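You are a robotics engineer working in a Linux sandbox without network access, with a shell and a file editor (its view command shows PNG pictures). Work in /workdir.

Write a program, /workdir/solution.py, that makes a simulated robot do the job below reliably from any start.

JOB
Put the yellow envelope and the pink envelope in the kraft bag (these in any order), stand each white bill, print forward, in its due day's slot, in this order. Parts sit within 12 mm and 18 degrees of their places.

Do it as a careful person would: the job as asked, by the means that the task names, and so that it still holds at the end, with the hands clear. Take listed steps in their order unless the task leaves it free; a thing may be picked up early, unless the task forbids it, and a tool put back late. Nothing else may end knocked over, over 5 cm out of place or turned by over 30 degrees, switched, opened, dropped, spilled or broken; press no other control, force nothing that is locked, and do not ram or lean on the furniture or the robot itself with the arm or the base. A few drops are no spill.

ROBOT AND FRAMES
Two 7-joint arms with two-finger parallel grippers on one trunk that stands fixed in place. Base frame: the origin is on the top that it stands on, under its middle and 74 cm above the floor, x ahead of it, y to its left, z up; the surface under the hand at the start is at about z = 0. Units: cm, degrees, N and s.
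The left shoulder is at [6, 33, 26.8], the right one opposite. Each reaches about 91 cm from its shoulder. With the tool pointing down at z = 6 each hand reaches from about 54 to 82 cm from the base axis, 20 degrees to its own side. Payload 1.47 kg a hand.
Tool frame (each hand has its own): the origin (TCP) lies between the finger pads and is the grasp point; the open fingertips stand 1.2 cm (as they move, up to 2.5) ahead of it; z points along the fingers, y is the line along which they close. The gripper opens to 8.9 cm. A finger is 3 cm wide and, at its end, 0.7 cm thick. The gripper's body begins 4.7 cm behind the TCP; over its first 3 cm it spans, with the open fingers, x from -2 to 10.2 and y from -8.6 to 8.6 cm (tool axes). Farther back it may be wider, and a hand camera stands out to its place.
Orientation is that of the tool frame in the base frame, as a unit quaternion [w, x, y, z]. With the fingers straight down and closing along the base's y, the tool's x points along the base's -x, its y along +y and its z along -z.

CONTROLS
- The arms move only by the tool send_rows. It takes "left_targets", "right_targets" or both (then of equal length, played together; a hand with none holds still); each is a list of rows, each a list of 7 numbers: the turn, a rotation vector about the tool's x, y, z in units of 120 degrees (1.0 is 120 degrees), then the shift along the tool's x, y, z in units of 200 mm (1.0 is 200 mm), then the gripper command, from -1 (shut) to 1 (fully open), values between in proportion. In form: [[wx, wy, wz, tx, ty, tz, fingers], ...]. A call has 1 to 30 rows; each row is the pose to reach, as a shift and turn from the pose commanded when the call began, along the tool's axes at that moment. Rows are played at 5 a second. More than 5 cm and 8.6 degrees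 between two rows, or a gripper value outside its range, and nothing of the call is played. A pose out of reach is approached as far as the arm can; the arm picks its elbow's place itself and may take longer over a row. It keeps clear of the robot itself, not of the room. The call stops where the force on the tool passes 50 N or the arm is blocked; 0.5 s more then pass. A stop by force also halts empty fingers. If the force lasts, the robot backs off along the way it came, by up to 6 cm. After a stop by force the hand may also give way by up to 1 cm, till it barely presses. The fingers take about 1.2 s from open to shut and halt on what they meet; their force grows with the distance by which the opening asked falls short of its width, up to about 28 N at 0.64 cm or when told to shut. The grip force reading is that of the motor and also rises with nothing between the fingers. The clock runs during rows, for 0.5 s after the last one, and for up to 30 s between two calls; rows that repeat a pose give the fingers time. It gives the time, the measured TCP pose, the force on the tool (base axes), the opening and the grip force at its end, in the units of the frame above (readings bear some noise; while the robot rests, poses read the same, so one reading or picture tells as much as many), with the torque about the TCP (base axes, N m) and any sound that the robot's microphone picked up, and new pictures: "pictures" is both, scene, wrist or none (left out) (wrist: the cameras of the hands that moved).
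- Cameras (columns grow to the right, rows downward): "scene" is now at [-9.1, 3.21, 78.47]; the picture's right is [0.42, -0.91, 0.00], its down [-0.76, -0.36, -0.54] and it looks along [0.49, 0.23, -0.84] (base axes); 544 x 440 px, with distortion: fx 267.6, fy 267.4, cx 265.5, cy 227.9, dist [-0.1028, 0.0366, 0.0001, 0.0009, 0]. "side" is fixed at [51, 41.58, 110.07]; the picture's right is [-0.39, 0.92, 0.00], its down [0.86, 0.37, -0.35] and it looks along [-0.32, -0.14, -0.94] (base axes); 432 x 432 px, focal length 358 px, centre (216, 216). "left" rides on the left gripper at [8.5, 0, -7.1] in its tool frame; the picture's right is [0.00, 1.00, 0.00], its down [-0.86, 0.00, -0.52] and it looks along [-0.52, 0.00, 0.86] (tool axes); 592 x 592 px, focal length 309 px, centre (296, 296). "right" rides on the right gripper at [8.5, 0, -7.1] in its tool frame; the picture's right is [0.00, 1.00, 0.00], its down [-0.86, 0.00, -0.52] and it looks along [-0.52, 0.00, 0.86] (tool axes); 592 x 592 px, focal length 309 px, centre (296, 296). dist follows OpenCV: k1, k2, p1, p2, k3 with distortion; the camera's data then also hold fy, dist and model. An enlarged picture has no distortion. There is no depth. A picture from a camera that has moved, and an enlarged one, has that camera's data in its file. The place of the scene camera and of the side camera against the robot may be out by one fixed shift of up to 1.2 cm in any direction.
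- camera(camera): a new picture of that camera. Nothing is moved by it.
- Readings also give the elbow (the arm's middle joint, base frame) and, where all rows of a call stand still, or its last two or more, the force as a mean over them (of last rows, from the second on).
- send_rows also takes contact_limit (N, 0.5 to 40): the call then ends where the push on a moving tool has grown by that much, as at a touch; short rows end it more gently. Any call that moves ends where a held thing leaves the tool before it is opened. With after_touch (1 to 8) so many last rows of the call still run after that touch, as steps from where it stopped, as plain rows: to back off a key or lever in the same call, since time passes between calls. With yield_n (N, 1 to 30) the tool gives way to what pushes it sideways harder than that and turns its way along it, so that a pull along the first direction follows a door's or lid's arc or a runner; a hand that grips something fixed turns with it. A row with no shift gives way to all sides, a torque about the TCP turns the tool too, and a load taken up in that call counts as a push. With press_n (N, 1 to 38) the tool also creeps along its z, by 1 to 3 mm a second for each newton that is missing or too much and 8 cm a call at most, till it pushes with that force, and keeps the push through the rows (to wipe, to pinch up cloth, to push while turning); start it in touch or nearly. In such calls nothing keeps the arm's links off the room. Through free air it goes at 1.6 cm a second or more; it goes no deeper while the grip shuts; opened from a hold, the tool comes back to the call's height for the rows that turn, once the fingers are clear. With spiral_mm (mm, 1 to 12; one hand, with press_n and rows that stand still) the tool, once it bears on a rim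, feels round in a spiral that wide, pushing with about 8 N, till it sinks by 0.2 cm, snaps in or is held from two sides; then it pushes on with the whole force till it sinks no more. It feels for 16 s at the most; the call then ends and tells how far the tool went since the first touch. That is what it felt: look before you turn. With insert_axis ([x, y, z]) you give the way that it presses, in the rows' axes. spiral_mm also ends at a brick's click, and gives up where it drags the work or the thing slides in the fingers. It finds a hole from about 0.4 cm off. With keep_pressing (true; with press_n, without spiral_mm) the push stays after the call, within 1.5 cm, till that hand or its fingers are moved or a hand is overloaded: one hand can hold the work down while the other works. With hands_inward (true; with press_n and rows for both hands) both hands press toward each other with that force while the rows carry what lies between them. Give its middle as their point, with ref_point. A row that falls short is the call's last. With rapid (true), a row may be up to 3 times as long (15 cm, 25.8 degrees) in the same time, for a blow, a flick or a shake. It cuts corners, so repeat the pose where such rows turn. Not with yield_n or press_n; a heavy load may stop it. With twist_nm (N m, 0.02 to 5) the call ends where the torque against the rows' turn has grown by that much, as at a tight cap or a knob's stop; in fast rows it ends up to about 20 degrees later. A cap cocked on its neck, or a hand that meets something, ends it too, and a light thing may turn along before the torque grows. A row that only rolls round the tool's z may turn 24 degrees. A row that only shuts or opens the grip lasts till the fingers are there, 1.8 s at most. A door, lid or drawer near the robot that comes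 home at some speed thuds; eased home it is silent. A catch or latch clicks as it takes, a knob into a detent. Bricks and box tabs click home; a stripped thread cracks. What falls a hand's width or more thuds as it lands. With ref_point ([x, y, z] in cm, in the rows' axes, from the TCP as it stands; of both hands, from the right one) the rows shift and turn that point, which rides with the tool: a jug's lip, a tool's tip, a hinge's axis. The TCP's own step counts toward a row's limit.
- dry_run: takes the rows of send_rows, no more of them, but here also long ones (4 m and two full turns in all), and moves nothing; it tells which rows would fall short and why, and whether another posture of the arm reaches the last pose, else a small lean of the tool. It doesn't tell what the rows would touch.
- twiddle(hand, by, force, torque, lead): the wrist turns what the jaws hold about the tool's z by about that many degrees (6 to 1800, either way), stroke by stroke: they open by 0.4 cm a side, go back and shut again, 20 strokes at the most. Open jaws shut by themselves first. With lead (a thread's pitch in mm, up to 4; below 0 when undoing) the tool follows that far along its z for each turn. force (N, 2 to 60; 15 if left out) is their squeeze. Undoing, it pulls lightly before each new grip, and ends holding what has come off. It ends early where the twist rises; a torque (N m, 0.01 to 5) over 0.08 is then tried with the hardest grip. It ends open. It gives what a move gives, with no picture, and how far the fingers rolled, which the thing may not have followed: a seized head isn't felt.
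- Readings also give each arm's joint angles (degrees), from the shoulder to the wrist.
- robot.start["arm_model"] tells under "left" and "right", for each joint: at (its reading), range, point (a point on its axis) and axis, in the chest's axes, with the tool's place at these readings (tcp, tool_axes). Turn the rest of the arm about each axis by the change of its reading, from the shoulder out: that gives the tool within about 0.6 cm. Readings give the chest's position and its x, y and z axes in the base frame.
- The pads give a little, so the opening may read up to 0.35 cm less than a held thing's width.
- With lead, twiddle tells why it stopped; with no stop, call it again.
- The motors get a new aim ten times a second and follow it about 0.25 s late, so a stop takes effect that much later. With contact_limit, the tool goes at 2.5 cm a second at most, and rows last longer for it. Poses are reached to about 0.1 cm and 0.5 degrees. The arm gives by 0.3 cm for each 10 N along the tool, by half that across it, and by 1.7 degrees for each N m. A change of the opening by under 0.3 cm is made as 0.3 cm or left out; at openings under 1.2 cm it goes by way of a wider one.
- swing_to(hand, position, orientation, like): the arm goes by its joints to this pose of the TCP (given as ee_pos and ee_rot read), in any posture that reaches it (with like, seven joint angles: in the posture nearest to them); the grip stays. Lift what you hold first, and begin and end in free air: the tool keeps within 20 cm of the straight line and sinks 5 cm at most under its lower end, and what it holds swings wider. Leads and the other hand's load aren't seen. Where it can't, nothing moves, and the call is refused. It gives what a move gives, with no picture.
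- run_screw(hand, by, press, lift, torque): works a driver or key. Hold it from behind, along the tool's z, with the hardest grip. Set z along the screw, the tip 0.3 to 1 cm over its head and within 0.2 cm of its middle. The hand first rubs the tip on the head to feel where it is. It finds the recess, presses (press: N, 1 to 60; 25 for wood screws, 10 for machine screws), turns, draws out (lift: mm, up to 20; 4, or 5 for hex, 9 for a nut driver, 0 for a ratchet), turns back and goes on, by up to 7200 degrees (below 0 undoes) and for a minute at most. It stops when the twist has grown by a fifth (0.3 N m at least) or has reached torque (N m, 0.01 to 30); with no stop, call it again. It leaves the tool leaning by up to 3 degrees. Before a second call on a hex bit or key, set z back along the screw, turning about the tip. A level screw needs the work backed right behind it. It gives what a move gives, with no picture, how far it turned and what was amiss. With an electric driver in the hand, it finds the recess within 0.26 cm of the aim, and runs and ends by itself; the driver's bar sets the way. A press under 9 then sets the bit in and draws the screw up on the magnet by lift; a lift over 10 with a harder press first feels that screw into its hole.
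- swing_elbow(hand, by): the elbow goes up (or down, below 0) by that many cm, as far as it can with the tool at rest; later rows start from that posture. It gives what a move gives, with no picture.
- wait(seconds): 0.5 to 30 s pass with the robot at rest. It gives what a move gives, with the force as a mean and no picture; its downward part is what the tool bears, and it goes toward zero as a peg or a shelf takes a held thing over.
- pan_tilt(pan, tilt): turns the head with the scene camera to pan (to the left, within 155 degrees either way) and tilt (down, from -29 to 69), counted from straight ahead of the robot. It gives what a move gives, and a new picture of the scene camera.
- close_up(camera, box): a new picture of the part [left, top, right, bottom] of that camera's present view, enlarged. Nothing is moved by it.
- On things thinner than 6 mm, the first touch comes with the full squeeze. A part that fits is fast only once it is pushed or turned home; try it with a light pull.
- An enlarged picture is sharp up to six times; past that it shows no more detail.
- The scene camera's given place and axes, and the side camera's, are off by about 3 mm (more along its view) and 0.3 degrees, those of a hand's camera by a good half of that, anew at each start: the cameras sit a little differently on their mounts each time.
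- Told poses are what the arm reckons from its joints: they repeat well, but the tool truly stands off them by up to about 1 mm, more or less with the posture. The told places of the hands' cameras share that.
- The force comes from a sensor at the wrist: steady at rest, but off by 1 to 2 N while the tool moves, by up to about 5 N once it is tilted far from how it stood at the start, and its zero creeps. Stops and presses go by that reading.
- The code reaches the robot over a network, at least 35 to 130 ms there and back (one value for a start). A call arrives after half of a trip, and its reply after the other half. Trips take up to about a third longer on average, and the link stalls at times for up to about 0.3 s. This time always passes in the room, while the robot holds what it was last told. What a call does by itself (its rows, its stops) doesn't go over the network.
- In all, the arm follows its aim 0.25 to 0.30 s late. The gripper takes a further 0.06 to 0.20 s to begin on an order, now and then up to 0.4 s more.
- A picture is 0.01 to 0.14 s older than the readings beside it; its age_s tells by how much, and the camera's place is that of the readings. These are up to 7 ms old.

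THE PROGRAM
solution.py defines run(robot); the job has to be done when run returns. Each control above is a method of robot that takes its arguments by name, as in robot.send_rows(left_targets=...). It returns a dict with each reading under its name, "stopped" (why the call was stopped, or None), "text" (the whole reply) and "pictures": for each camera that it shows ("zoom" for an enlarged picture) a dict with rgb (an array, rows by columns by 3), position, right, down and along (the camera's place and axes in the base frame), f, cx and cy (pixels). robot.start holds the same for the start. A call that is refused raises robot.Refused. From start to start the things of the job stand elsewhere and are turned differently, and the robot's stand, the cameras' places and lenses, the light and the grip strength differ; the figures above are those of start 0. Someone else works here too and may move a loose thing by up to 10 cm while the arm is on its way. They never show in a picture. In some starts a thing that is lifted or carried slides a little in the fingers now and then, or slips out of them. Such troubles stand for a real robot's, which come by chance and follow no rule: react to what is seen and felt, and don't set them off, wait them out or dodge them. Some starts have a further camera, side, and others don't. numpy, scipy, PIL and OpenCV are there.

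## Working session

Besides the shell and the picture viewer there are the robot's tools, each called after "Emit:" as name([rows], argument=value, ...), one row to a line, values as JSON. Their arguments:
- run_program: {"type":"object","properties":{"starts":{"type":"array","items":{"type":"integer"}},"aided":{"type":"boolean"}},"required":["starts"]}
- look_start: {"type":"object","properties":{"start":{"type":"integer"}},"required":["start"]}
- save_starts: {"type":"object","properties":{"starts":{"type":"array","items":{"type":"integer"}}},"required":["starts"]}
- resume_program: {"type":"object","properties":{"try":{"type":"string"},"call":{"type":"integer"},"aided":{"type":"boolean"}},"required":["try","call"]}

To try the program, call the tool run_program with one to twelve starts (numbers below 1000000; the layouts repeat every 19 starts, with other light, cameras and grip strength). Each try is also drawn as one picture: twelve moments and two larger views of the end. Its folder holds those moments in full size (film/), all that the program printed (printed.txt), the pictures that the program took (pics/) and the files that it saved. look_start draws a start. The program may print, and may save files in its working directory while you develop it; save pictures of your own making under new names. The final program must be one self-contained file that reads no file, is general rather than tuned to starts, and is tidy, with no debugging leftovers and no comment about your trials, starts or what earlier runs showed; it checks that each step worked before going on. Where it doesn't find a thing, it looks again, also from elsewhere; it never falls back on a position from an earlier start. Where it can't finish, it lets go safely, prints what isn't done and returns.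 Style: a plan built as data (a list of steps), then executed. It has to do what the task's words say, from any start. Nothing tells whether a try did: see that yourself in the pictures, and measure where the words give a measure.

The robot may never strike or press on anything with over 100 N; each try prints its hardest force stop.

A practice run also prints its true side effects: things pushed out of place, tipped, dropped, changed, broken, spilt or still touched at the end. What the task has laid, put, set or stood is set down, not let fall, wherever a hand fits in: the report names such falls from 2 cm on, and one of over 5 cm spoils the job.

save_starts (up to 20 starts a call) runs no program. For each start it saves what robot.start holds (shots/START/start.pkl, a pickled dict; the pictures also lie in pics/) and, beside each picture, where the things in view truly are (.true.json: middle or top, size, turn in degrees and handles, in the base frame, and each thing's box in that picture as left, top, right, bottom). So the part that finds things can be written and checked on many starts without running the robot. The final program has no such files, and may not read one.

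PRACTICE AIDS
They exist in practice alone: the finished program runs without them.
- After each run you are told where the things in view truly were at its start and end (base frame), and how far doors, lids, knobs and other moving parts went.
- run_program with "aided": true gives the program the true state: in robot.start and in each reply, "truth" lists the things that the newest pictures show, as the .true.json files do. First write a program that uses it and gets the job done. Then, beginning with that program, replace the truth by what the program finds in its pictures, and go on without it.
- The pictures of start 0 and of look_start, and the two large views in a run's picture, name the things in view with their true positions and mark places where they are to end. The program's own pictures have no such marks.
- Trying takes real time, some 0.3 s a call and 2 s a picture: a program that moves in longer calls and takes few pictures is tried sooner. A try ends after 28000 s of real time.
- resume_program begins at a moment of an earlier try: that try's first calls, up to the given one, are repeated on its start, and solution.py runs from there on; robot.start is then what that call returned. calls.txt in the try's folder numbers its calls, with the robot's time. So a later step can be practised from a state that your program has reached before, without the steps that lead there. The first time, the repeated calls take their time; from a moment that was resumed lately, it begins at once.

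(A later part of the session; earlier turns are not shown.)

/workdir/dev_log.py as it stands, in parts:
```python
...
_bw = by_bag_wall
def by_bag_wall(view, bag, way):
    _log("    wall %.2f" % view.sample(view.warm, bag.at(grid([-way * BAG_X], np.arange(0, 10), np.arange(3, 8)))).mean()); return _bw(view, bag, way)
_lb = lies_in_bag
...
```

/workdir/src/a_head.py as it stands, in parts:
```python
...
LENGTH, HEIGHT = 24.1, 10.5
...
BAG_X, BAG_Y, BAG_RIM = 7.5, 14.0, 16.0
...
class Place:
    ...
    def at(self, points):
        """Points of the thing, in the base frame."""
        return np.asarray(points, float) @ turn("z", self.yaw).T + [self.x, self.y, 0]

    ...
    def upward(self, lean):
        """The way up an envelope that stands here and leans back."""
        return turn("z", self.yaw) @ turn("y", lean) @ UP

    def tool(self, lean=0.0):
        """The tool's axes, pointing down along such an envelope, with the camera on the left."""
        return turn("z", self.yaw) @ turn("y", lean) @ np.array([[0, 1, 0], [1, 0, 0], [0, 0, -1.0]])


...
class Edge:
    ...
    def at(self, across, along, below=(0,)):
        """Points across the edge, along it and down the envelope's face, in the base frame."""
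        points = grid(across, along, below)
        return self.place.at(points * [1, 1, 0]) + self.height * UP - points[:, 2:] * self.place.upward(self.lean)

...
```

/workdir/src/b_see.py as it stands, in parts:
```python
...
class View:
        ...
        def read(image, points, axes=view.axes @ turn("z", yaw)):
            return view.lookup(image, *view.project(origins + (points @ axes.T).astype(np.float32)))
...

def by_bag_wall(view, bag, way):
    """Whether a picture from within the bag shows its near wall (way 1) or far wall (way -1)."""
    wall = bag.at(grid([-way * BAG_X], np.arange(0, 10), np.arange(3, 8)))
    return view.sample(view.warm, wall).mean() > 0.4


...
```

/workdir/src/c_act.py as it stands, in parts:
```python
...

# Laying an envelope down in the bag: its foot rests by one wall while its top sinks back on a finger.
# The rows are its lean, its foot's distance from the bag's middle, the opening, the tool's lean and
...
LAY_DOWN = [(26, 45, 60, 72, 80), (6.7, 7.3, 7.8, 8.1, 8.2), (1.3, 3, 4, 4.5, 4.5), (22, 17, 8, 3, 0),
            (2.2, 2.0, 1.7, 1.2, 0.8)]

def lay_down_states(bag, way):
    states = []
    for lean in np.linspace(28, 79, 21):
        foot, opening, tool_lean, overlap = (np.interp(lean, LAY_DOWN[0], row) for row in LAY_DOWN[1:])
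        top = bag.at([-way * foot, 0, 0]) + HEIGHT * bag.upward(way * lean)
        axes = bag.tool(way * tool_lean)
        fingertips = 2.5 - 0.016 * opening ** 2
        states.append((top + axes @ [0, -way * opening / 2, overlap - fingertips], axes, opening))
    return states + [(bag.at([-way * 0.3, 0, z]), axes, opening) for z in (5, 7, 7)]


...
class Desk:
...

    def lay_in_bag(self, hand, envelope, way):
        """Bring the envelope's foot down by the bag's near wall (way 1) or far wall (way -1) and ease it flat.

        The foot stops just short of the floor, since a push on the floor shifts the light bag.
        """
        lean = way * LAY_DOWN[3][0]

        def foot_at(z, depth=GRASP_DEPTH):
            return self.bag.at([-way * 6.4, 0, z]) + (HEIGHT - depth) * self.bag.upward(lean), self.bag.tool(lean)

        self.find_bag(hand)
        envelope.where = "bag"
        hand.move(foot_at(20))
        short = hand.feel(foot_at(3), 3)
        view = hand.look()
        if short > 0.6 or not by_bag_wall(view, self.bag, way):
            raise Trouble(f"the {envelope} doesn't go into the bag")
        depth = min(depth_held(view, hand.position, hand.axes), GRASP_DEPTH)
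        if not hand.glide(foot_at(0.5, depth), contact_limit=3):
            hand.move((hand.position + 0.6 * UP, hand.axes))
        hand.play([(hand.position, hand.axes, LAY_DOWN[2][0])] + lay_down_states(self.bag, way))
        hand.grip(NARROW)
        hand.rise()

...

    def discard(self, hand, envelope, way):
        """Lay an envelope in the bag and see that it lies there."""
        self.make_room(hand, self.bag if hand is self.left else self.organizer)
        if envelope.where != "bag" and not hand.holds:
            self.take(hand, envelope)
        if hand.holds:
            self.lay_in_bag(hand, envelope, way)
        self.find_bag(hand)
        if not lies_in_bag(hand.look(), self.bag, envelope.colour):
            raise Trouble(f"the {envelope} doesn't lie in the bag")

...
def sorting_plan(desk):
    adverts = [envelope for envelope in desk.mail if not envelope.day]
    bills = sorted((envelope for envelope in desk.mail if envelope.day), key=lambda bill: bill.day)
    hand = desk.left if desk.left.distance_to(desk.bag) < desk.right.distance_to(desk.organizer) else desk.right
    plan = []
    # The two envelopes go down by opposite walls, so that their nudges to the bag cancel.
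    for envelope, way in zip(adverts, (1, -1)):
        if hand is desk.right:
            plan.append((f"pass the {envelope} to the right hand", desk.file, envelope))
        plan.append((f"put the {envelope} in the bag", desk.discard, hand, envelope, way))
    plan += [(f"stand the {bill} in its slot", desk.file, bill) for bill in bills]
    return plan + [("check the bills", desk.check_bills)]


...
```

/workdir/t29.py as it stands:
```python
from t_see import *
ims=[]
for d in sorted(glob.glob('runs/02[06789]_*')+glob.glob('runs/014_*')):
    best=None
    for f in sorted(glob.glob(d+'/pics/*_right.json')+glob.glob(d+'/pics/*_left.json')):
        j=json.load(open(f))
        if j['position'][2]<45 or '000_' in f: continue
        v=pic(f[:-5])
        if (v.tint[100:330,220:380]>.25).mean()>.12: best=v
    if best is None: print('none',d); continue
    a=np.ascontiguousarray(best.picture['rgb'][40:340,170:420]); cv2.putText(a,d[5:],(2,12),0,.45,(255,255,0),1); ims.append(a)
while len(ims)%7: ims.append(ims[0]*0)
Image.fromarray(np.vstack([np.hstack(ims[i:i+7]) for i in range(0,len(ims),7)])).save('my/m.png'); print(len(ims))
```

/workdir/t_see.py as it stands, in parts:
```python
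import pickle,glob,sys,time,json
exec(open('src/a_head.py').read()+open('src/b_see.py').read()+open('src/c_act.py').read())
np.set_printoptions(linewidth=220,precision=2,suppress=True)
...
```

Emit:
run_program(starts=[200,201,202,203,204,205,206,207])

```text
start 200: the program ran to its end; ended at 139 s after 92 calls; force stops 0; side effects: none; picture: runs/030_start200/film.png
truly, at the start (base frame, cm): yellow envelope middle [21.2, 32.4, 6.4], turned -104.0 degrees; kraft bag middle [42.8, -37.5, 6.4]; pink envelope middle [23.2, 31.6, 6.8], turned -104.0 degrees; rent bill middle [31.9, 30.0, 8.4], turned -104.0 degrees; phone bill middle [38.3, 28.2, 9.6], turned -104.0 degrees; water bill middle [27.5, 30.6, 7.6], turned -104.0 degrees; dentist bill middle [42.6, 27.2, 10.4], turned -104.0 degrees; power bill middle [36.1, 28.7, 9.2], turned -104.0 degrees; gym bill middle [40.3, 27.1, 10.0], turned -104.0 degrees; gas bill middle [25.5, 31.7, 7.2], turned -104.0 degrees; insurance bill middle [33.9, 28.8, 8.8], turned -104.0 degrees; cable bill middle [29.7, 30.2, 8.0], turned -104.0 degrees; letter holder middle [31.2, 29.8, 4.9], turned -104.0 degrees; bill organizer middle [35.8, -5.0, 5.0], turned -90.0 degrees
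truly, at the end (base frame, cm): yellow envelope middle [38.7, -37.4, 0.1], turned -90.0 degrees; kraft bag middle [40.9, -37.5, 6.4]; pink envelope middle [38.7, -37.6, 0.3], turned -90.0 degrees; rent bill middle [31.9, 30.0, 8.4], turned -104.0 degrees; phone bill middle [38.3, 28.2, 9.6], turned -104.0 degrees; water bill middle [27.5, 30.6, 7.6], turned -104.0 degrees; dentist bill middle [42.6, 27.2, 10.4], turned -104.0 degrees; power bill middle [36.1, 28.7, 9.2], turned -104.0 degrees; gym bill middle [40.3, 27.2, 10.0], turned -104.0 degrees; gas bill middle [25.5, 31.7, 7.2], turned -104.0 degrees; insurance bill middle [33.9, 28.8, 8.8], turned -104.0 degrees; cable bill middle [29.7, 30.2, 8.0], turned -104.0 degrees; letter holder middle [31.2, 29.8, 4.9], turned -104.0 degrees
The mail is sorted.

start 201: the program ran to its end; ended at 92 s after 53 calls; force stops 0; side effects: none; picture: runs/030_start201/film.png
truly, at the start (base frame, cm): yellow envelope middle [15.5, 59.6, 6.4], turned -96.0 degrees; kraft bag middle [42.8, -7.5, 6.4]; pink envelope middle [17.7, 59.1, 6.8], turned -96.0 degrees; rent bill middle [26.5, 58.8, 8.4], turned -96.0 degrees; phone bill middle [33.0, 58.0, 9.6], turned -96.0 degrees; water bill middle [22.1, 58.8, 7.6], turned -96.0 degrees; dentist bill middle [37.4, 57.7, 10.4], turned -96.0 degrees; power bill middle [30.8, 58.2, 9.2], turned -96.0 degrees; gym bill middle [35.2, 57.3, 10.0], turned -96.0 degrees; gas bill middle [19.9, 59.6, 7.2], turned -96.0 degrees; insurance bill middle [28.6, 57.9, 8.8], turned -96.0 degrees; cable bill middle [24.3, 58.7, 8.0], turned -96.0 degrees; letter holder middle [25.8, 58.6, 4.9], turned -96.0 degrees
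truly, at the end (base frame, cm): yellow envelope middle [39.0, -7.5, 0.1], turned -90.0 degrees; kraft bag middle [41.0, -7.5, 6.4]; pink envelope middle [38.8, -7.6, 0.3], turned -90.0 degrees; rent bill middle [26.5, 58.8, 8.4], turned -96.0 degrees; phone bill middle [33.0, 58.0, 9.6], turned -96.0 degrees; water bill middle [22.1, 58.8, 7.6], turned -96.0 degrees; dentist bill middle [37.4, 57.7, 10.4], turned -96.0 degrees; power bill middle [30.9, 58.2, 9.2], turned -96.0 degrees; gym bill middle [35.2, 57.3, 10.0], turned -96.0 degrees; gas bill middle [19.9, 59.5, 7.2], turned -96.0 degrees; insurance bill middle [28.6, 58.0, 8.8], turned -96.0 degrees; cable bill middle [24.3, 58.7, 8.0], turned -96.0 degrees; top panel middle [42.7, -36.5, 6.6], turned -90.0 degrees; back panel middle [38.1, -36.5, 3.6], turned -90.0 degrees; short upright middle [33.5, -36.5, 3.6], turned -90.0 degrees; short upright middle [28.9, -42.8, 3.6], turned -90.0 degrees
The mail is sorted.

start 202: the program ran to its end; ended at 144 s after 91 calls; force stops 0; side effects: none; picture: runs/030_start202/film.png
truly, at the start (base frame, cm): yellow envelope middle [16.2, 48.7, 6.4], turned -92.0 degrees; kraft bag middle [42.8, -17.5, 6.4]; pink envelope middle [18.4, 48.3, 6.8], turned -92.0 degrees; rent bill middle [27.2, 48.7, 8.4], turned -92.0 degrees; phone bill middle [33.8, 48.3, 9.6], turned -92.0 degrees; water bill middle [22.8, 48.3, 7.6], turned -92.0 degrees; dentist bill middle [38.2, 48.4, 10.4], turned -92.0 degrees; power bill middle [31.6, 48.4, 9.2], turned -92.0 degrees; gym bill middle [36.0, 47.7, 10.0], turned -92.0 degrees; gas bill middle [20.6, 48.9, 7.2], turned -92.0 degrees; insurance bill middle [29.4, 47.9, 8.8], turned -92.0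 degrees; cable bill middle [25.0, 48.3, 8.0], turned -92.0 degrees; bill organizer middle [35.8, 15.0, 5.0], turned -90.0 degrees; letter holder middle [26.5, 48.4, 4.9], turned -92.0 degrees
truly, at the end (base frame, cm): yellow envelope middle [38.9, -17.3, 0.1], turned -89.0 degrees; kraft bag middle [41.0, -17.5, 6.4]; pink envelope middle [38.8, -17.6, 0.3], turned -90.0 degrees; rent bill middle [27.2, 48.7, 8.4], turned -92.0 degrees; phone bill middle [33.8, 48.3, 9.6], turned -92.0 degrees; water bill middle [22.8, 48.3, 7.6], turned -92.0 degrees; dentist bill middle [38.2, 48.3, 10.4], turned -92.0 degrees; power bill middle [31.6, 48.3, 9.2], turned -92.0 degrees; gym bill middle [36.0, 47.8, 10.0], turned -92.0 degrees; gas bill middle [20.6, 48.9, 7.2], turned -92.0 degrees; insurance bill middle [29.4, 48.0, 8.8], turned -92.0 degrees; cable bill middle [25.0, 48.3, 8.0], turned -92.0 degrees; letter holder middle [26.5, 48.4, 4.9], turned -92.0 degrees; bill organizer middle [35.8, 15.0, 5.0], turned -90.0 degrees
The mail is sorted.

start 203: the program ran to its end; ended at 147 s after 91 calls; force stops 0; side effects: none; picture: runs/030_start203/film.png
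truly, at the start (base frame, cm): yellow envelope middle [32.7, 31.7, 6.4], turned -98.0 degrees; kraft bag middle [37.8, -37.5, 6.4]; pink envelope middle [34.9, 31.1, 6.8], turned -98.0 degrees; rent bill middle [43.7, 30.5, 8.4], turned -98.0 degrees; phone bill middle [50.2, 29.4, 9.6], turned -98.0 degrees; water bill middle [39.3, 30.6, 7.6], turned -98.0 degrees; dentist bill middle [54.6, 29.0, 10.4], turned -98.0 degrees; power bill middle [48.0, 29.7, 9.2], turned -98.0 degrees; gym bill middle [52.3, 28.6, 10.0], turned -98.0 degrees; gas bill middle [37.2, 31.5, 7.2], turned -98.0 degrees; insurance bill middle [45.8, 29.5, 8.8], turned -98.0 degrees; cable bill middle [41.4, 30.4, 8.0], turned -98.0 degrees; bill organizer middle [30.8, -5.0, 5.0], turned -90.0 degrees; letter holder middle [43.0, 30.3, 4.9], turned -98.0 degrees
truly, at the end (base frame, cm): yellow envelope middle [33.6, -37.4, 0.1], turned -89.0 degrees; kraft bag middle [35.8, -37.5, 6.4]; pink envelope middle [33.6, -37.2, 0.3], turned -89.0 degrees; rent bill middle [43.7, 30.5, 8.4], turned -98.0 degrees; phone bill middle [50.2, 29.4, 9.6], turned -98.0 degrees; water bill middle [39.3, 30.6, 7.6], turned -98.0 degrees; dentist bill middle [54.6, 28.9, 10.4], turned -98.0 degrees; power bill middle [48.0, 29.7, 9.2], turned -98.0 degrees; gym bill middle [52.3, 28.7, 10.0], turned -98.0 degrees; gas bill middle [37.2, 31.5, 7.2], turned -98.0 degrees; insurance bill middle [45.8, 29.6, 8.8], turned -98.0 degrees; cable bill middle [41.5, 30.4, 8.0], turned -98.0 degrees; letter holder middle [43.0, 30.3, 4.9], turned -98.0 degrees
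The mail is sorted.

start 204: the program ran to its end; ended at 145 s after 91 calls; force stops 0; side effects: none; picture: runs/030_start204/film.png
truly, at the start (base frame, cm): yellow envelope middle [36.9, 39.1, 6.4], turned -83.0 degrees; kraft bag middle [42.8, -27.5, 6.4]; pink envelope middle [39.2, 39.1, 6.8], turned -83.0 degrees; rent bill middle [47.8, 40.8, 8.4], turned -83.0 degrees; phone bill middle [54.4, 41.5, 9.6], turned -83.0 degrees; water bill middle [43.5, 39.7, 7.6], turned -83.0 degrees; dentist bill middle [58.7, 42.2, 10.4], turned -83.0 degrees; power bill middle [52.2, 41.2, 9.2], turned -83.0 degrees; gym bill middle [56.6, 41.2, 10.0], turned -83.0 degrees; gas bill middle [41.3, 40.0, 7.2], turned -83.0 degrees; insurance bill middle [50.1, 40.4, 8.8], turned -83.0 degrees; cable bill middle [45.7, 40.1, 8.0], turned -83.0 degrees; bill organizer middle [35.8, 5.0, 5.0], turned -90.0 degrees
truly, at the end (base frame, cm): yellow envelope middle [39.0, -27.3, 0.1], turned -90.0 degrees; kraft bag middle [40.8, -27.5, 6.4]; pink envelope middle [38.5, -27.6, 0.3], turned -89.0 degrees; rent bill middle [47.8, 40.8, 8.4], turned -83.0 degrees; phone bill middle [54.4, 41.5, 9.6], turned -83.0 degrees; water bill middle [43.5, 39.7, 7.6], turned -83.0 degrees; dentist bill middle [58.8, 42.1, 10.4], turned -83.0 degrees; power bill middle [52.2, 41.2, 9.2], turned -83.0 degrees; gym bill middle [56.6, 41.3, 10.0], turned -83.0 degrees; gas bill middle [41.3, 40.0, 7.2], turned -83.0 degrees; insurance bill middle [50.1, 40.4, 8.8], turned -83.0 degrees; cable bill middle [45.7, 40.1, 8.0], turned -83.0 degrees; letter holder middle [47.2, 40.4, 4.9], turned -83.0 degrees; bill organizer middle [35.8, 5.0, 5.0], turned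 -90.0 degrees
The mail is sorted.

start 205: the program ran to its end; ended at 92 s after 53 calls; force stops 0; side effects: none; picture: runs/030_start205/film.png
truly, at the start (base frame, cm): yellow envelope middle [15.1, 59.6, 6.4], turned -94.0 degrees; kraft bag middle [42.8, -7.5, 6.4]; pink envelope middle [17.3, 59.1, 6.8], turned -94.0 degrees; rent bill middle [26.1, 59.2, 8.4], turned -94.0 degrees; phone bill middle [32.7, 58.5, 9.6], turned -94.0 degrees; water bill middle [21.7, 58.9, 7.6], turned -94.0 degrees; dentist bill middle [37.1, 58.4, 10.4], turned -94.0 degrees; power bill middle [30.5, 58.7, 9.2], turned -94.0 degrees; gym bill middle [34.8, 57.9, 10.0], turned -94.0 degrees; gas bill middle [19.5, 59.7, 7.2], turned -94.0 degrees; insurance bill middle [28.3, 58.3, 8.8], turned -94.0 degrees; cable bill middle [23.9, 58.9, 8.0], turned -94.0 degrees; letter holder middle [25.4, 58.9, 4.9], turned -94.0 degrees; bill organizer middle [35.8, 25.0, 5.0], turned -90.0 degrees
truly, at the end (base frame, cm): yellow envelope middle [38.9, -7.4, 0.1], turned -89.0 degrees; kraft bag middle [41.0, -7.5, 6.4]; pink envelope middle [38.8, -7.5, 0.3], turned -90.0 degrees; rent bill middle [26.1, 59.1, 8.4], turned -94.0 degrees; phone bill middle [32.7, 58.5, 9.6], turned -94.0 degrees; water bill middle [21.7, 59.0, 7.6], turned -94.0 degrees; dentist bill middle [37.1, 58.4, 10.4], turned -94.0 degrees; power bill middle [30.5, 58.7, 9.2], turned -94.0 degrees; gym bill middle [34.9, 57.9, 10.0], turned -94.0 degrees; gas bill middle [19.6, 59.6, 7.2], turned -94.0 degrees; insurance bill middle [28.3, 58.4, 8.8], turned -94.0 degrees; cable bill middle [23.9, 58.9, 8.0], turned -94.0 degrees; top panel middle [42.7, -36.5, 6.6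], turned -90.0 degrees; back panel middle [38.1, -36.5, 3.6], turned -90.0 degrees; short upright middle [33.5, -36.5, 3.6], turned -90.0 degrees; short upright middle [28.9, -42.8, 3.6], turned -90.0 degrees
The mail is sorted.

start 206: the program ran to its end; ended at 140 s after 92 calls; force stops 0; side effects: none; picture: runs/030_start206/film.png
truly, at the start (base frame, cm): yellow envelope middle [18.7, 25.3, 6.4], turned -89.0 degrees; kraft bag middle [42.8, -37.5, 6.4]; pink envelope middle [20.9, 25.1, 6.8], turned -89.0 degrees; rent bill middle [29.6, 25.9, 8.4], turned -89.0 degrees; phone bill middle [36.3, 25.8, 9.6], turned -89.0 degrees; water bill middle [25.3, 25.3, 7.6], turned -89.0 degrees; dentist bill middle [40.6, 26.1, 10.4], turned -89.0 degrees; power bill middle [34.0, 25.8, 9.2], turned -89.0 degrees; gym bill middle [38.5, 25.3, 10.0], turned -89.0 degrees; gas bill middle [23.1, 25.8, 7.2], turned -89.0 degrees; insurance bill middle [31.9, 25.2, 8.8], turned -89.0 degrees; cable bill middle [27.5, 25.4, 8.0], turned -89.0 degrees; bill organizer middle [35.8, -5.0, 5.0], turned -90.0 degrees; letter holder middle [29.0, 25.5, 4.9], turned -89.0 degrees
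truly, at the end (base frame, cm): yellow envelope middle [38.8, -37.4, 0.1], turned -89.0 degrees; kraft bag middle [40.9, -37.4, 6.4]; pink envelope middle [38.7, -37.3, 0.3], turned -89.0 degrees; rent bill middle [29.7, 25.9, 8.4], turned -89.0 degrees; phone bill middle [36.3, 25.8, 9.6], turned -89.0 degrees; water bill middle [25.3, 25.3, 7.6], turned -89.0 degrees; dentist bill middle [40.7, 26.0, 10.4], turned -89.0 degrees; power bill middle [34.1, 25.8, 9.2], turned -89.0 degrees; gym bill middle [38.5, 25.4, 10.0], turned -89.0 degrees; gas bill middle [23.1, 25.8, 7.2], turned -89.0 degrees; insurance bill middle [31.9, 25.3, 8.8], turned -89.0 degrees; cable bill middle [27.5, 25.4, 8.0], turned -89.0 degrees; letter holder middle [29.0, 25.5, 4.9], turned -89.0 degrees
The mail is sorted.

start 207: the program ran to its end; ended at 143 s after 91 calls; force stops 0; side effects: none; picture: runs/030_start207/film.png
truly, at the start (base frame, cm): yellow envelope middle [33.3, 28.9, 6.4], turned -85.0 degrees; kraft bag middle [37.8, -37.5, 6.4]; pink envelope middle [35.5, 28.8, 6.8], turned -85.0 degrees; rent bill middle [44.2, 30.2, 8.4], turned -85.0 degrees; phone bill middle [50.8, 30.7, 9.6], turned -85.0 degrees; water bill middle [39.9, 29.3, 7.6], turned -85.0 degrees; dentist bill middle [55.2, 31.2, 10.4], turned -85.0 degrees; power bill middle [48.6, 30.4, 9.2], turned -85.0 degrees; gym bill middle [53.0, 30.4, 10.0], turned -85.0 degrees; gas bill middle [37.6, 29.6, 7.2], turned -85.0 degrees; insurance bill middle [46.5, 29.7, 8.8], turned -85.0 degrees; cable bill middle [42.1, 29.6, 8.0], turned -85.0 degrees; letter holder middle [43.6, 29.8, 4.9], turned -85.0 degrees; bill organizer middle [30.8, -5.0, 5.0], turned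 -90.0 degrees
truly, at the end (base frame, cm): yellow envelope middle [33.9, -37.1, 0.1], turned -89.0 degrees; kraft bag middle [36.0, -37.4, 6.4]; pink envelope middle [33.7, -37.1, 0.3], turned -89.0 degrees; rent bill middle [44.2, 30.2, 8.4], turned -85.0 degrees; phone bill middle [50.8, 30.6, 9.6], turned -85.0 degrees; water bill middle [39.9, 29.3, 7.6], turned -85.0 degrees; dentist bill middle [55.2, 31.2, 10.4], turned -85.0 degrees; power bill middle [48.6, 30.4, 9.2], turned -85.0 degrees; gym bill middle [53.0, 30.4, 10.0], turned -85.0 degrees; gas bill middle [37.7, 29.6, 7.2], turned -85.0 degrees; insurance bill middle [46.5, 29.8, 8.8], turned -85.0 degrees; cable bill middle [42.1, 29.6, 8.0], turned -85.0 degrees; letter holder middle [43.6, 29.8, 4.9], turned -85.0 degrees
The mail is sorted.
```

```bash
cd /workdir && python3 - <<'EOF'
def sub(s,a,b):
    assert s.count(a)==1,(s.count(a),a); return s.replace(a,b)
s=open('src/c_act.py').read()
s=sub(s,"its foot rests by one wall while","its foot rests by the near wall while")
s=sub(s,"def lay_down_states(bag, way):","def lay_down_states(bag):")
s=sub(s,"bag.at([-way * foot, 0, 0]) + HEIGHT * bag.upward(way * lean)","bag.at([-foot, 0, 0]) + HEIGHT * bag.upward(lean)")
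s=sub(s,"bag.tool(way * tool_lean)","bag.tool(tool_lean)")
s=sub(s,"[0, -way * opening / 2,","[0, -opening / 2,")
s=sub(s,"bag.at([-way * 0.3, 0, z])","bag.at([-0.3, 0, z])")
s=sub(s,"def lay_in_bag(self, hand, envelope, way):","def lay_in_bag(self, hand, envelope):")
s=sub(s,"by the bag's near wall (way 1) or far wall (way -1) and ease it flat.","by the bag's near wall and ease it flat.")
s=sub(s,"lean = way * LAY_DOWN[3][0]","lean = LAY_DOWN[3][0]")
s=sub(s,"[-way * 6.4, 0, z]","[-6.4, 0, z]")
s=sub(s,"by_bag_wall(view, self.bag, way)","by_bag_wall(view, self.bag)")
s=sub(s,"lay_down_states(self.bag, way)","lay_down_states(self.bag)")
s=sub(s,"def discard(self, hand, envelope, way):","def discard(self, hand, envelope):")
s=sub(s,"self.lay_in_bag(hand, envelope, way)","self.lay_in_bag(hand, envelope)")
s=sub(s,"""    # The two envelopes go down by opposite walls, so that their nudges to the bag cancel.
    for envelope, way in zip(adverts, (1, -1)):""","    for envelope in adverts:")
s=sub(s,"desk.discard, hand, envelope, way))","desk.discard, hand, envelope))")
open('src/c_act.py','w').write(s)
s=open('src/b_see.py').read()
s=sub(s,"def by_bag_wall(view, bag, way):","def by_bag_wall(view, bag):")
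s=sub(s,"shows its near wall (way 1) or far wall (way -1).","shows its near wall.")
s=sub(s,"[-way * BAG_X]","[-BAG_X]")
open('src/b_see.py','w').write(s)
s=open('dev_log.py').read()
s=s.replace("def by_bag_wall(view, bag, way):","def by_bag_wall(view, bag):").replace("[-way * BAG_X]","[-BAG_X]").replace("_bw(view, bag, way)","_bw(view, bag)")
open('dev_log.py','w').write(s)
EOF
grep -n "way" src/*.py; grep -h "inbag\|wall \|depth" runs/030_*/log.txt | sort | awk '{a[$1]=a[$1]" "$2} END{for(k in a)print k,a[k]}'; python3 - <<'EOF'
import re
s=open('/workdir/t29.py').read().replace("glob.glob('runs/02[06789]_*')+glob.glob('runs/014_*')","glob.glob(sys.argv[1])").replace('%7','%5').replace('i+7','i+5').replace(',7)',',5)')
open('/workdir/t30.py','w').write(s)
EOF
python3 t30.py 'runs/030_*'
```

```text
src/a_head.py:4:and the bag each have a Place, whose x points away from the robot, across the envelopes, and whose y
src/a_head.py:100:        """The way up an envelope that stands here and leans back."""
src/b_see.py:132:    inner, outer = (lift(np.concatenate([outline(xs, ys, way * inset) for inset in insets])) for way in (1, -1))
src/c_act.py:116:# Where the bag is far from the left hand, that hand passes envelopes to the right one by way of this slot.
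src/c_act.py:119:# How far below its top edge an envelope is held, and how it leans on its way into a slot.
inbag  0.31 0.34 0.34 0.34 0.34 0.34 0.34 0.35 0.38 0.40 0.40 0.41 0.42 0.43 0.44 0.45
depth  0.22 0.30 0.36 0.38 0.38 0.46 0.48 0.48 0.50 0.56 0.56 0.58 0.70 0.72 0.74 0.76
wall  1.00 1.00 1.00 1.00 1.00 1.00 1.00 1.00 1.00 1.00 1.00 1.00 1.00 1.00 1.00 1.00
10
```

View /workdir/my/m.png

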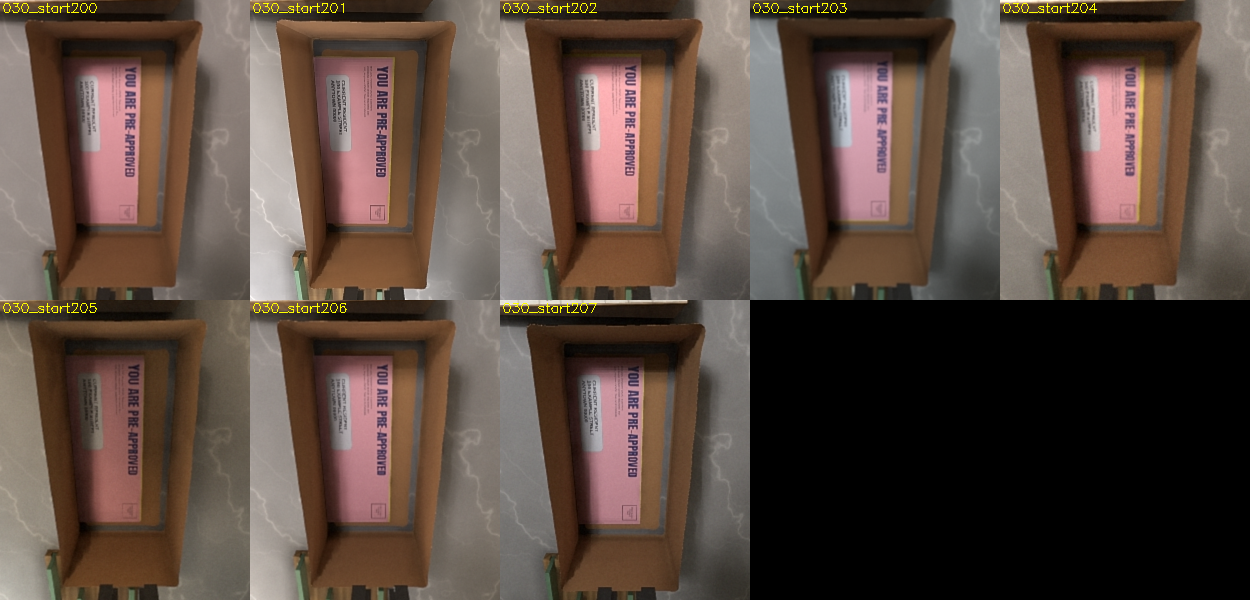

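```bash
cd /workdir && cat src/a_head.py src/b_see.py src/c_act.py > solution.py && cp solution.py final.py && python3 -m py_compile solution.py && md5sum solution.py && awk 'length>120' solution.py | wc -l; python3 -m pyflakes solution.py 2>&1 | head
```

```text
1fca47851771fa879ca5f82031ec6848  solution.py
0
python3.13: No module named pyflakes
```

Emit:
run_program(starts=[2010,2011,2012,2013,2014,2015,2016,2017,2018,2019])

```text
start 2010: the program ran to its end; ended at 323 s after 201 calls; force stops 0; side effects: none; picture: runs/031_start2010/film.png
truly, at the start (base frame, cm): yellow envelope middle [15.1, 59.6, 6.4], turned -94.0 degrees; kraft bag middle [42.8, -7.5, 6.4]; pink envelope middle [17.3, 59.1, 6.8], turned -94.0 degrees; rent bill middle [26.1, 59.2, 8.4], turned -94.0 degrees; phone bill middle [32.7, 58.5, 9.6], turned -94.0 degrees; water bill middle [21.7, 58.9, 7.6], turned -94.0 degrees; dentist bill middle [37.1, 58.4, 10.4], turned -94.0 degrees; power bill middle [30.5, 58.7, 9.2], turned -94.0 degrees; gym bill middle [34.8, 57.9, 10.0], turned -94.0 degrees; gas bill middle [19.5, 59.7, 7.2], turned -94.0 degrees; insurance bill middle [28.3, 58.3, 8.8], turned -94.0 degrees; cable bill middle [23.9, 58.9, 8.0], turned -94.0 degrees; letter holder middle [25.4, 58.9, 4.9], turned -94.0 degrees
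truly, at the end (base frame, cm): yellow envelope middle [38.9, -7.6, 0.1], turned -90.0 degrees; kraft bag middle [40.8, -7.5, 6.4]; pink envelope middle [38.5, -7.7, 0.3], turned -90.0 degrees; rent bill middle [26.9, 24.8, 6.4], turned -90.0 degrees; phone bill middle [29.3, 24.9, 6.9], turned -90.0 degrees; water bill middle [31.6, 24.9, 7.4], turned -90.0 degrees; dentist bill middle [34.1, 25.1, 7.9], turned -90.0 degrees; power bill middle [36.5, 24.9, 8.4], turned -90.0 degrees; gym bill middle [38.9, 25.0, 8.9], turned -90.0 degrees; gas bill middle [41.3, 24.9, 9.4], turned -90.0 degrees; insurance bill middle [43.7, 25.0, 9.9], turned -90.0 degrees; cable bill middle [46.1, 24.9, 10.4], turned -90.0 degrees; bill organizer middle [35.8, 25.0, 5.0], turned -90.0 degrees; top panel middle [42.7, -36.5, 6.6], turned -90.0 degrees; short upright middle [28.9, -30.2, 3.6], turned -90.0 degrees; back panel middle [38.1, -36.5, 3.6], turned -90.0 degrees
The mail is sorted.

start 2011: the program ran to its end; ended at 356 s after 240 calls; force stops 0; side effects: none; picture: runs/031_start2011/film.png
truly, at the start (base frame, cm): yellow envelope middle [18.7, 25.3, 6.4], turned -89.0 degrees; kraft bag middle [42.8, -37.5, 6.4]; pink envelope middle [20.9, 25.1, 6.8], turned -89.0 degrees; rent bill middle [29.7, 25.9, 8.4], turned -89.0 degrees; phone bill middle [36.3, 25.8, 9.6], turned -89.0 degrees; water bill middle [25.3, 25.3, 7.6], turned -89.0 degrees; dentist bill middle [40.7, 26.0, 10.4], turned -89.0 degrees; power bill middle [34.1, 25.8, 9.2], turned -89.0 degrees; gym bill middle [38.5, 25.3, 10.0], turned -89.0 degrees; gas bill middle [23.1, 25.8, 7.2], turned -89.0 degrees; insurance bill middle [31.9, 25.2, 8.8], turned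 -89.0 degrees; cable bill middle [27.5, 25.4, 8.0], turned -89.0 degrees; letter holder middle [29.0, 25.5, 4.9], turned -89.0 degrees; bill organizer middle [35.8, -5.0, 5.0], turned -90.0 degrees
truly, at the end (base frame, cm): yellow envelope middle [39.1, -37.2, 0.1], turned -90.0 degrees; kraft bag middle [41.0, -37.4, 6.4]; pink envelope middle [39.2, -37.3, 0.3], turned -92.0 degrees; rent bill middle [26.9, -5.0, 6.4], turned -90.0 degrees; phone bill middle [29.3, -5.0, 6.9], turned -90.0 degrees; water bill middle [31.7, -5.1, 7.4], turned -90.0 degrees; dentist bill middle [34.1, -4.9, 7.9], turned -90.0 degrees; power bill middle [36.5, -5.0, 8.4], turned -90.0 degrees; gym bill middle [38.9, -5.0, 8.9], turned -90.0 degrees; gas bill middle [41.3, -5.1, 9.4], turned -90.0 degrees; insurance bill middle [43.6, -5.1, 9.9], turned -90.0 degrees; cable bill middle [46.0, -5.0, 10.4], turned -90.0 degrees; bill organizer middle [35.8, -5.0, 5.0], turned -90.0 degrees; letter holder middle [29.1, 25.5, 4.9], turned -89.0 degrees; short upright middle [28.9, -60.2, 3.6], turned -90.0 degrees
The mail is sorted.

start 2012: the program ran to its end; ended at 374 s after 240 calls; force stops 0; side effects: none; picture: runs/031_start2012/film.png
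truly, at the start (base frame, cm): yellow envelope middle [33.3, 28.8, 6.4], turned -85.0 degrees; kraft bag middle [37.8, -37.5, 6.4]; pink envelope middle [35.5, 28.8, 6.8], turned -85.0 degrees; rent bill middle [44.2, 30.2, 8.4], turned -85.0 degrees; phone bill middle [50.8, 30.6, 9.6], turned -85.0 degrees; water bill middle [39.9, 29.3, 7.6], turned -85.0 degrees; dentist bill middle [55.2, 31.2, 10.4], turned -85.0 degrees; power bill middle [48.6, 30.4, 9.2], turned -85.0 degrees; gym bill middle [53.1, 30.3, 10.0], turned -85.0 degrees; gas bill middle [37.7, 29.6, 7.2], turned -85.0 degrees; insurance bill middle [46.5, 29.7, 8.8], turned -85.0 degrees; cable bill middle [42.1, 29.6, 8.0], turned -85.0 degrees; letter holder middle [43.6, 29.8, 4.9], turned -85.0 degrees; bill organizer middle [30.8, -5.0, 5.0], turned -90.0 degrees
truly, at the end (base frame, cm): yellow envelope middle [33.7, -37.4, 0.1], turned -89.0 degrees; kraft bag middle [35.9, -37.5, 6.4]; pink envelope middle [33.7, -37.2, 0.3], turned -89.0 degrees; rent bill middle [21.8, -5.0, 6.4], turned -90.0 degrees; phone bill middle [24.3, -5.0, 6.9], turned -90.0 degrees; water bill middle [26.7, -5.2, 7.4], turned -90.0 degrees; dentist bill middle [29.1, -5.0, 7.9], turned -90.0 degrees; power bill middle [31.4, -5.0, 8.4], turned -90.0 degrees; gym bill middle [33.9, -5.1, 8.9], turned -90.0 degrees; gas bill middle [36.3, -5.0, 9.4], turned -90.0 degrees; insurance bill middle [38.7, -5.0, 9.9], turned -90.0 degrees; cable bill middle [41.0, -4.9, 10.4], turned -90.0 degrees; bill organizer middle [30.8, -5.0, 5.0], turned -90.0 degrees; letter holder middle [43.7, 29.8, 4.9], turned -85.0 degrees
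The mail is sorted.

start 2013: the program ran to its end; ended at 365 s after 240 calls; force stops 0; side effects: none; picture: runs/031_start2013/film.png
truly, at the start (base frame, cm): yellow envelope middle [19.3, 30.9, 6.4], turned -87.0 degrees; kraft bag middle [32.8, -32.5, 6.4]; pink envelope middle [21.5, 30.8, 6.8], turned -87.0 degrees; rent bill middle [30.3, 31.9, 8.4], turned -87.0 degrees; phone bill middle [36.9, 32.0, 9.6], turned -87.0 degrees; water bill middle [25.9, 31.1, 7.6], turned -87.0 degrees; dentist bill middle [41.2, 32.4, 10.4], turned -87.0 degrees; power bill middle [34.7, 31.9, 9.2], turned -87.0 degrees; gym bill middle [39.1, 31.6, 10.0], turned -87.0 degrees; gas bill middle [23.7, 31.5, 7.2], turned -87.0 degrees; insurance bill middle [32.5, 31.3, 8.8], turned -87.0 degrees; cable bill middle [28.1, 31.3, 8.0], turned -87.0 degrees; letter holder middle [29.6, 31.5, 4.9], turned -87.0 degrees; bill organizer middle [25.8, 0.0, 5.0], turned -90.0 degrees
truly, at the end (base frame, cm): yellow envelope middle [28.9, -32.3, 0.1], turned -90.0 degrees; kraft bag middle [30.5, -32.5, 6.4]; pink envelope middle [28.3, -32.4, 0.3], turned -89.0 degrees; rent bill middle [16.9, 0.0, 6.4], turned -90.0 degrees; phone bill middle [19.3, -0.1, 6.9], turned -90.0 degrees; water bill middle [21.6, -0.1, 7.4], turned -90.0 degrees; dentist bill middle [24.0, -0.1, 7.9], turned -90.0 degrees; power bill middle [26.4, 0.0, 8.4], turned -90.0 degrees; gym bill middle [28.8, 0.0, 8.9], turned -90.0 degrees; gas bill middle [31.2, -0.1, 9.4], turned -90.0 degrees; insurance bill middle [33.7, 0.0, 9.9], turned -90.0 degrees; cable bill middle [36.0, 0.1, 10.4], turned -90.0 degrees; bill organizer middle [25.8, 0.0, 5.0], turned -90.0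 degrees; letter holder middle [29.7, 31.5, 4.9], turned -87.0 degrees
The mail is sorted.

start 2014: the program ran to its end; ended at 311 s after 201 calls; force stops 0; side effects: none; picture: runs/031_start2014/film.png
truly, at the start (base frame, cm): yellow envelope middle [10.2, 57.8, 6.4], turned -115.0 degrees; kraft bag middle [37.8, -12.5, 6.4]; pink envelope middle [12.1, 56.6, 6.8], turned -115.0 degrees; rent bill middle [20.3, 53.5, 8.4], turned -115.0 degrees; phone bill middle [26.3, 50.6, 9.6], turned -115.0 degrees; water bill middle [16.1, 54.8, 7.6], turned -115.0 degrees; dentist bill middle [30.3, 48.9, 10.4], turned -115.0 degrees; power bill middle [24.2, 51.5, 9.2], turned -115.0 degrees; gym bill middle [28.0, 49.2, 10.0], turned -115.0 degrees; gas bill middle [14.3, 56.3, 7.2], turned -115.0 degrees; insurance bill middle [22.0, 52.0, 8.8], turned -115.0 degrees; cable bill middle [18.2, 54.0, 8.0], turned -115.0 degrees; bill organizer middle [30.8, 20.0, 5.0], turned -90.0 degrees
truly, at the end (base frame, cm): yellow envelope middle [34.1, -12.3, 0.1], turned -90.0 degrees; kraft bag middle [36.0, -12.5, 6.4]; pink envelope middle [33.8, -12.7, 0.3], turned -90.0 degrees; rent bill middle [21.9, 20.0, 6.4], turned -90.0 degrees; phone bill middle [24.3, 20.0, 6.9], turned -90.0 degrees; water bill middle [26.6, 20.0, 7.4], turned -90.0 degrees; dentist bill middle [29.0, 20.1, 7.9], turned -90.0 degrees; power bill middle [31.5, 19.9, 8.4], turned -90.0 degrees; gym bill middle [33.8, 20.1, 8.9], turned -90.0 degrees; gas bill middle [36.2, 20.1, 9.4], turned -90.0 degrees; insurance bill middle [38.6, 20.1, 9.9], turned -90.0 degrees; cable bill middle [41.1, 20.1, 10.4], turned -90.0 degrees; bill organizer middle [30.8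, 20.0, 5.0], turned -90.0 degrees; top panel middle [37.7, -41.5, 6.6], turned -90.0 degrees; short upright middle [23.9, -35.2, 3.6], turned -90.0 degrees; back panel middle [33.1, -41.5, 3.6], turned -90.0 degrees
The mail is sorted.

start 2015: the program ran to its end; ended at 359 s after 239 calls; force stops 0; side effects: none; picture: runs/031_start2015/film.png
truly, at the start (base frame, cm): yellow envelope middle [27.3, 43.9, 6.4], turned -108.0 degrees; kraft bag middle [42.8, -27.5, 6.4]; pink envelope middle [29.3, 42.9, 6.8], turned -108.0 degrees; rent bill middle [37.9, 40.7, 8.4], turned -108.0 degrees; phone bill middle [44.1, 38.5, 9.6], turned -108.0 degrees; water bill middle [33.5, 41.6, 7.6], turned -108.0 degrees; dentist bill middle [48.3, 37.3, 10.4], turned -108.0 degrees; power bill middle [42.0, 39.2, 9.2], turned -108.0 degrees; gym bill middle [46.0, 37.3, 10.0], turned -108.0 degrees; gas bill middle [31.6, 42.9, 7.2], turned -108.0 degrees; insurance bill middle [39.7, 39.4, 8.8], turned -108.0 degrees; cable bill middle [35.6, 41.0, 8.0], turned -108.0 degrees; letter holder middle [37.1, 40.6, 4.9], turned -108.0 degrees; bill organizer middle [35.8, 5.0, 5.0], turned -90.0 degrees
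truly, at the end (base frame, cm): yellow envelope middle [39.3, -27.3, 0.1], turned -90.0 degrees; kraft bag middle [41.0, -27.5, 6.4]; pink envelope middle [38.8, -27.6, 0.3], turned -89.0 degrees; rent bill middle [26.8, 5.0, 6.4], turned -90.0 degrees; phone bill middle [29.2, 5.0, 6.9], turned -90.0 degrees; water bill middle [31.6, 5.1, 7.4], turned -90.0 degrees; dentist bill middle [34.0, 5.0, 7.9], turned -90.0 degrees; power bill middle [36.4, 5.0, 8.4], turned -90.0 degrees; gym bill middle [38.8, 4.8, 8.9], turned -90.0 degrees; gas bill middle [41.2, 5.0, 9.4], turned -90.0 degrees; insurance bill middle [43.6, 5.0, 9.9], turned -90.0 degrees; cable bill middle [46.0, 4.9, 10.4], turned -90.0 degrees; bill organizer middle [35.8, 5.0, 5.0], turned -90.0 degrees; letter holder middle [37.4, 40.6, 4.9], turned -109.0 degrees; short upright middle [28.9, -50.2, 3.6], turned -90.0 degrees
The mail is sorted.

start 2016: the program ran to its end; ended at 359 s after 239 calls; force stops 0; side effects: none; picture: runs/031_start2016/film.png
truly, at the start (base frame, cm): yellow envelope middle [27.5, 43.3, 6.4], turned -88.0 degrees; kraft bag middle [37.8, -22.5, 6.4]; pink envelope middle [29.7, 43.1, 6.8], turned -88.0 degrees; rent bill middle [38.5, 44.0, 8.4], turned -88.0 degrees; phone bill middle [45.1, 44.0, 9.6], turned -88.0 degrees; water bill middle [34.1, 43.3, 7.6], turned -88.0 degrees; dentist bill middle [49.5, 44.3, 10.4], turned -88.0 degrees; power bill middle [42.9, 43.9, 9.2], turned -88.0 degrees; gym bill middle [47.3, 43.6, 10.0], turned -88.0 degrees; gas bill middle [31.9, 43.8, 7.2], turned -88.0 degrees; insurance bill middle [40.7, 43.3, 8.8], turned -88.0 degrees; cable bill middle [36.3, 43.5, 8.0], turned -88.0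 degrees; letter holder middle [37.8, 43.6, 4.9], turned -88.0 degrees; bill organizer middle [30.8, 10.0, 5.0], turned -90.0 degrees
truly, at the end (base frame, cm): yellow envelope middle [33.6, -22.5, 0.1], turned -90.0 degrees; kraft bag middle [35.8, -22.5, 6.4]; pink envelope middle [33.6, -22.4, 0.3], turned -90.0 degrees; rent bill middle [21.8, 10.0, 6.4], turned -90.0 degrees; phone bill middle [24.3, 10.0, 6.9], turned -90.0 degrees; water bill middle [26.6, 10.0, 7.4], turned -90.0 degrees; dentist bill middle [29.0, 10.0, 7.9], turned -90.0 degrees; power bill middle [31.5, 10.0, 8.4], turned -90.0 degrees; gym bill middle [33.8, 9.9, 8.9], turned -90.0 degrees; gas bill middle [36.2, 10.0, 9.4], turned -90.0 degrees; insurance bill middle [38.7, 9.9, 9.9], turned -90.0 degrees; cable bill middle [41.0, 9.9, 10.4], turned -90.0 degrees; bill organizer middle [30.8, 10.0, 5.0], turned -90.0 degrees; letter holder middle [37.9, 43.6, 4.9], turned -88.0 degrees; top panel middle [37.7, -51.5, 6.6], turned -90.0 degrees; short upright middle [23.9, -45.2, 3.6], turned -90.0 degrees
The mail is sorted.

start 2017: the program ran to its end; ended at 370 s after 239 calls; force stops 0; side effects: none; picture: runs/031_start2017/film.png
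truly, at the start (base frame, cm): yellow envelope middle [20.3, 36.8, 6.4], turned -92.0 degrees; kraft bag middle [42.8, -27.5, 6.4]; pink envelope middle [22.5, 36.4, 6.8], turned -92.0 degrees; rent bill middle [31.3, 36.8, 8.4], turned -92.0 degrees; phone bill middle [37.9, 36.5, 9.6], turned -92.0 degrees; water bill middle [26.9, 36.4, 7.6], turned -92.0 degrees; dentist bill middle [42.3, 36.5, 10.4], turned -92.0 degrees; power bill middle [35.7, 36.5, 9.2], turned -92.0 degrees; gym bill middle [40.1, 35.9, 10.0], turned -92.0 degrees; gas bill middle [24.7, 37.0, 7.2], turned -92.0 degrees; insurance bill middle [33.5, 36.1, 8.8], turned -92.0 degrees; cable bill middle [29.1, 36.5, 8.0], turned -92.0 degrees; bill organizer middle [35.8, 5.0, 5.0], turned -90.0 degrees; letter holder middle [30.7, 36.5, 4.9], turned -92.0 degrees
truly, at the end (base frame, cm): yellow envelope middle [38.9, -27.5, 0.1], turned -90.0 degrees; kraft bag middle [40.9, -27.5, 6.4]; pink envelope middle [38.7, -27.2, 0.3], turned -90.0 degrees; rent bill middle [26.8, 5.0, 6.4], turned -90.0 degrees; phone bill middle [29.3, 4.9, 6.9], turned -90.0 degrees; water bill middle [31.6, 4.9, 7.4], turned -90.0 degrees; dentist bill middle [34.1, 5.0, 7.9], turned -90.0 degrees; power bill middle [36.5, 5.0, 8.4], turned -90.0 degrees; gym bill middle [38.7, 5.0, 8.9], turned -90.0 degrees; gas bill middle [41.3, 5.0, 9.4], turned -90.0 degrees; insurance bill middle [43.6, 5.2, 9.9], turned -90.0 degrees; cable bill middle [46.1, 5.1, 10.4], turned -90.0 degrees; bill organizer middle [35.8, 5.0, 5.0], turned -90.0 degrees; letter holder middle [30.7, 36.5, 4.9], turned -92.0 degrees; short upright middle [28.9, -50.2, 3.6], turned -90.0 degrees
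The mail is sorted.

start 2018: the program ran to its end; ended at 381 s after 239 calls; force stops 0; side effects: none; picture: runs/031_start2018/film.png
truly, at the start (base frame, cm): yellow envelope middle [18.8, 34.6, 6.4], turned -82.0 degrees; kraft bag middle [42.8, -27.5, 6.4]; pink envelope middle [21.0, 34.7, 6.8], turned -82.0 degrees; rent bill middle [29.7, 36.5, 8.4], turned -82.0 degrees; phone bill middle [36.2, 37.2, 9.6], turned -82.0 degrees; water bill middle [25.4, 35.3, 7.6], turned -82.0 degrees; dentist bill middle [40.6, 37.9, 10.4], turned -82.0 degrees; power bill middle [34.0, 36.8, 9.2], turned -82.0 degrees; gym bill middle [38.5, 36.9, 10.0], turned -82.0 degrees; gas bill middle [23.1, 35.6, 7.2], turned -82.0 degrees; insurance bill middle [31.9, 36.1, 8.8], turned -82.0 degrees; cable bill middle [27.5, 35.7, 8.0], turned -82.0 degrees; letter holder middle [29.0, 36.0, 4.9], turned -82.0 degrees; bill organizer middle [35.8, 5.0, 5.0], turned -90.0 degrees
truly, at the end (base frame, cm): yellow envelope middle [39.3, -27.5, 0.1], turned -90.0 degrees; kraft bag middle [41.0, -27.6, 6.4]; pink envelope middle [38.7, -27.7, 0.3], turned -90.0 degrees; rent bill middle [26.8, 4.9, 6.4], turned -90.0 degrees; phone bill middle [29.2, 5.0, 6.9], turned -90.0 degrees; water bill middle [31.6, 5.0, 7.4], turned -90.0 degrees; dentist bill middle [34.0, 5.0, 7.9], turned -90.0 degrees; power bill middle [36.5, 5.0, 8.4], turned -90.0 degrees; gym bill middle [38.8, 5.0, 8.9], turned -90.0 degrees; gas bill middle [41.2, 5.0, 9.4], turned -90.0 degrees; insurance bill middle [43.7, 5.1, 9.9], turned -90.0 degrees; cable bill middle [46.0, 4.9, 10.4], turned -90.0 degrees; bill organizer middle [35.8, 5.0, 5.0], turned -90.0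 degrees; letter holder middle [29.1, 36.0, 4.9], turned -83.0 degrees; short upright middle [28.9, -50.2, 3.6], turned -90.0 degrees
The mail is sorted.

start 2019: the program ran to its end; ended at 363 s after 238 calls; force stops 0; side effects: none; picture: runs/031_start2019/film.png
truly, at the start (base frame, cm): yellow envelope middle [17.1, 33.3, 6.4], turned -92.0 degrees; kraft bag middle [32.8, -32.5, 6.4]; pink envelope middle [19.3, 33.0, 6.8], turned -92.0 degrees; rent bill middle [28.1, 33.3, 8.4], turned -92.0 degrees; phone bill middle [34.7, 32.8, 9.6], turned -92.0 degrees; water bill middle [23.7, 32.9, 7.6], turned -92.0 degrees; dentist bill middle [39.1, 32.8, 10.4], turned -92.0 degrees; power bill middle [32.5, 32.9, 9.2], turned -92.0 degrees; gym bill middle [36.9, 32.2, 10.0], turned -92.0 degrees; gas bill middle [21.6, 33.5, 7.2], turned -92.0 degrees; insurance bill middle [30.3, 32.5, 8.8], turned -92.0 degrees; cable bill middle [25.9, 32.9, 8.0], turned -92.0 degrees; letter holder middle [27.5, 32.9, 4.9], turned -92.0 degrees
truly, at the end (base frame, cm): yellow envelope middle [28.8, -32.6, 0.1], turned -90.0 degrees; kraft bag middle [31.0, -32.5, 6.4]; pink envelope middle [28.8, -32.2, 0.3], turned -90.0 degrees; rent bill middle [16.8, -0.1, 6.4], turned -90.0 degrees; phone bill middle [19.2, -0.1, 6.9], turned -90.0 degrees; water bill middle [21.7, 0.0, 7.4], turned -90.0 degrees; dentist bill middle [24.1, -0.2, 7.9], turned -90.0 degrees; power bill middle [26.5, 0.0, 8.4], turned -90.0 degrees; gym bill middle [28.8, 0.0, 8.9], turned -90.0 degrees; gas bill middle [31.2, 0.1, 9.4], turned -90.0 degrees; insurance bill middle [33.6, -0.1, 9.9], turned -90.0 degrees; cable bill middle [36.1, 0.0, 10.4],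 turned -90.0 degrees; bill organizer middle [25.8, 0.0, 5.0], turned -90.0 degrees; letter holder middle [27.5, 32.9, 4.9], turned -92.0 degrees
The mail is sorted.
```

```bash
cd /workdir && python3 t30.py 'runs/031_*' && cp my/m.png my/bags031.png && python3 - <<'EOF'
import glob,numpy as np,cv2
from PIL import Image
ims=[]
for d in sorted(glob.glob('/workdir/runs/031_*')):
    a=np.array(Image.open(sorted(glob.glob(d+'/film/*.png'))[-1]).convert('RGB'))[40:380,130:540].copy(); cv2.putText(a,d[-9:],(2,14),0,.5,(255,255,0),1); ims.append(a)
ims+= [ims[0]*0]*2
Image.fromarray(np.vstack([np.hstack(ims[i:i+4]) for i in (0,4,8)])).save('/workdir/my/ends031.png')
EOF
```

```text
10
```

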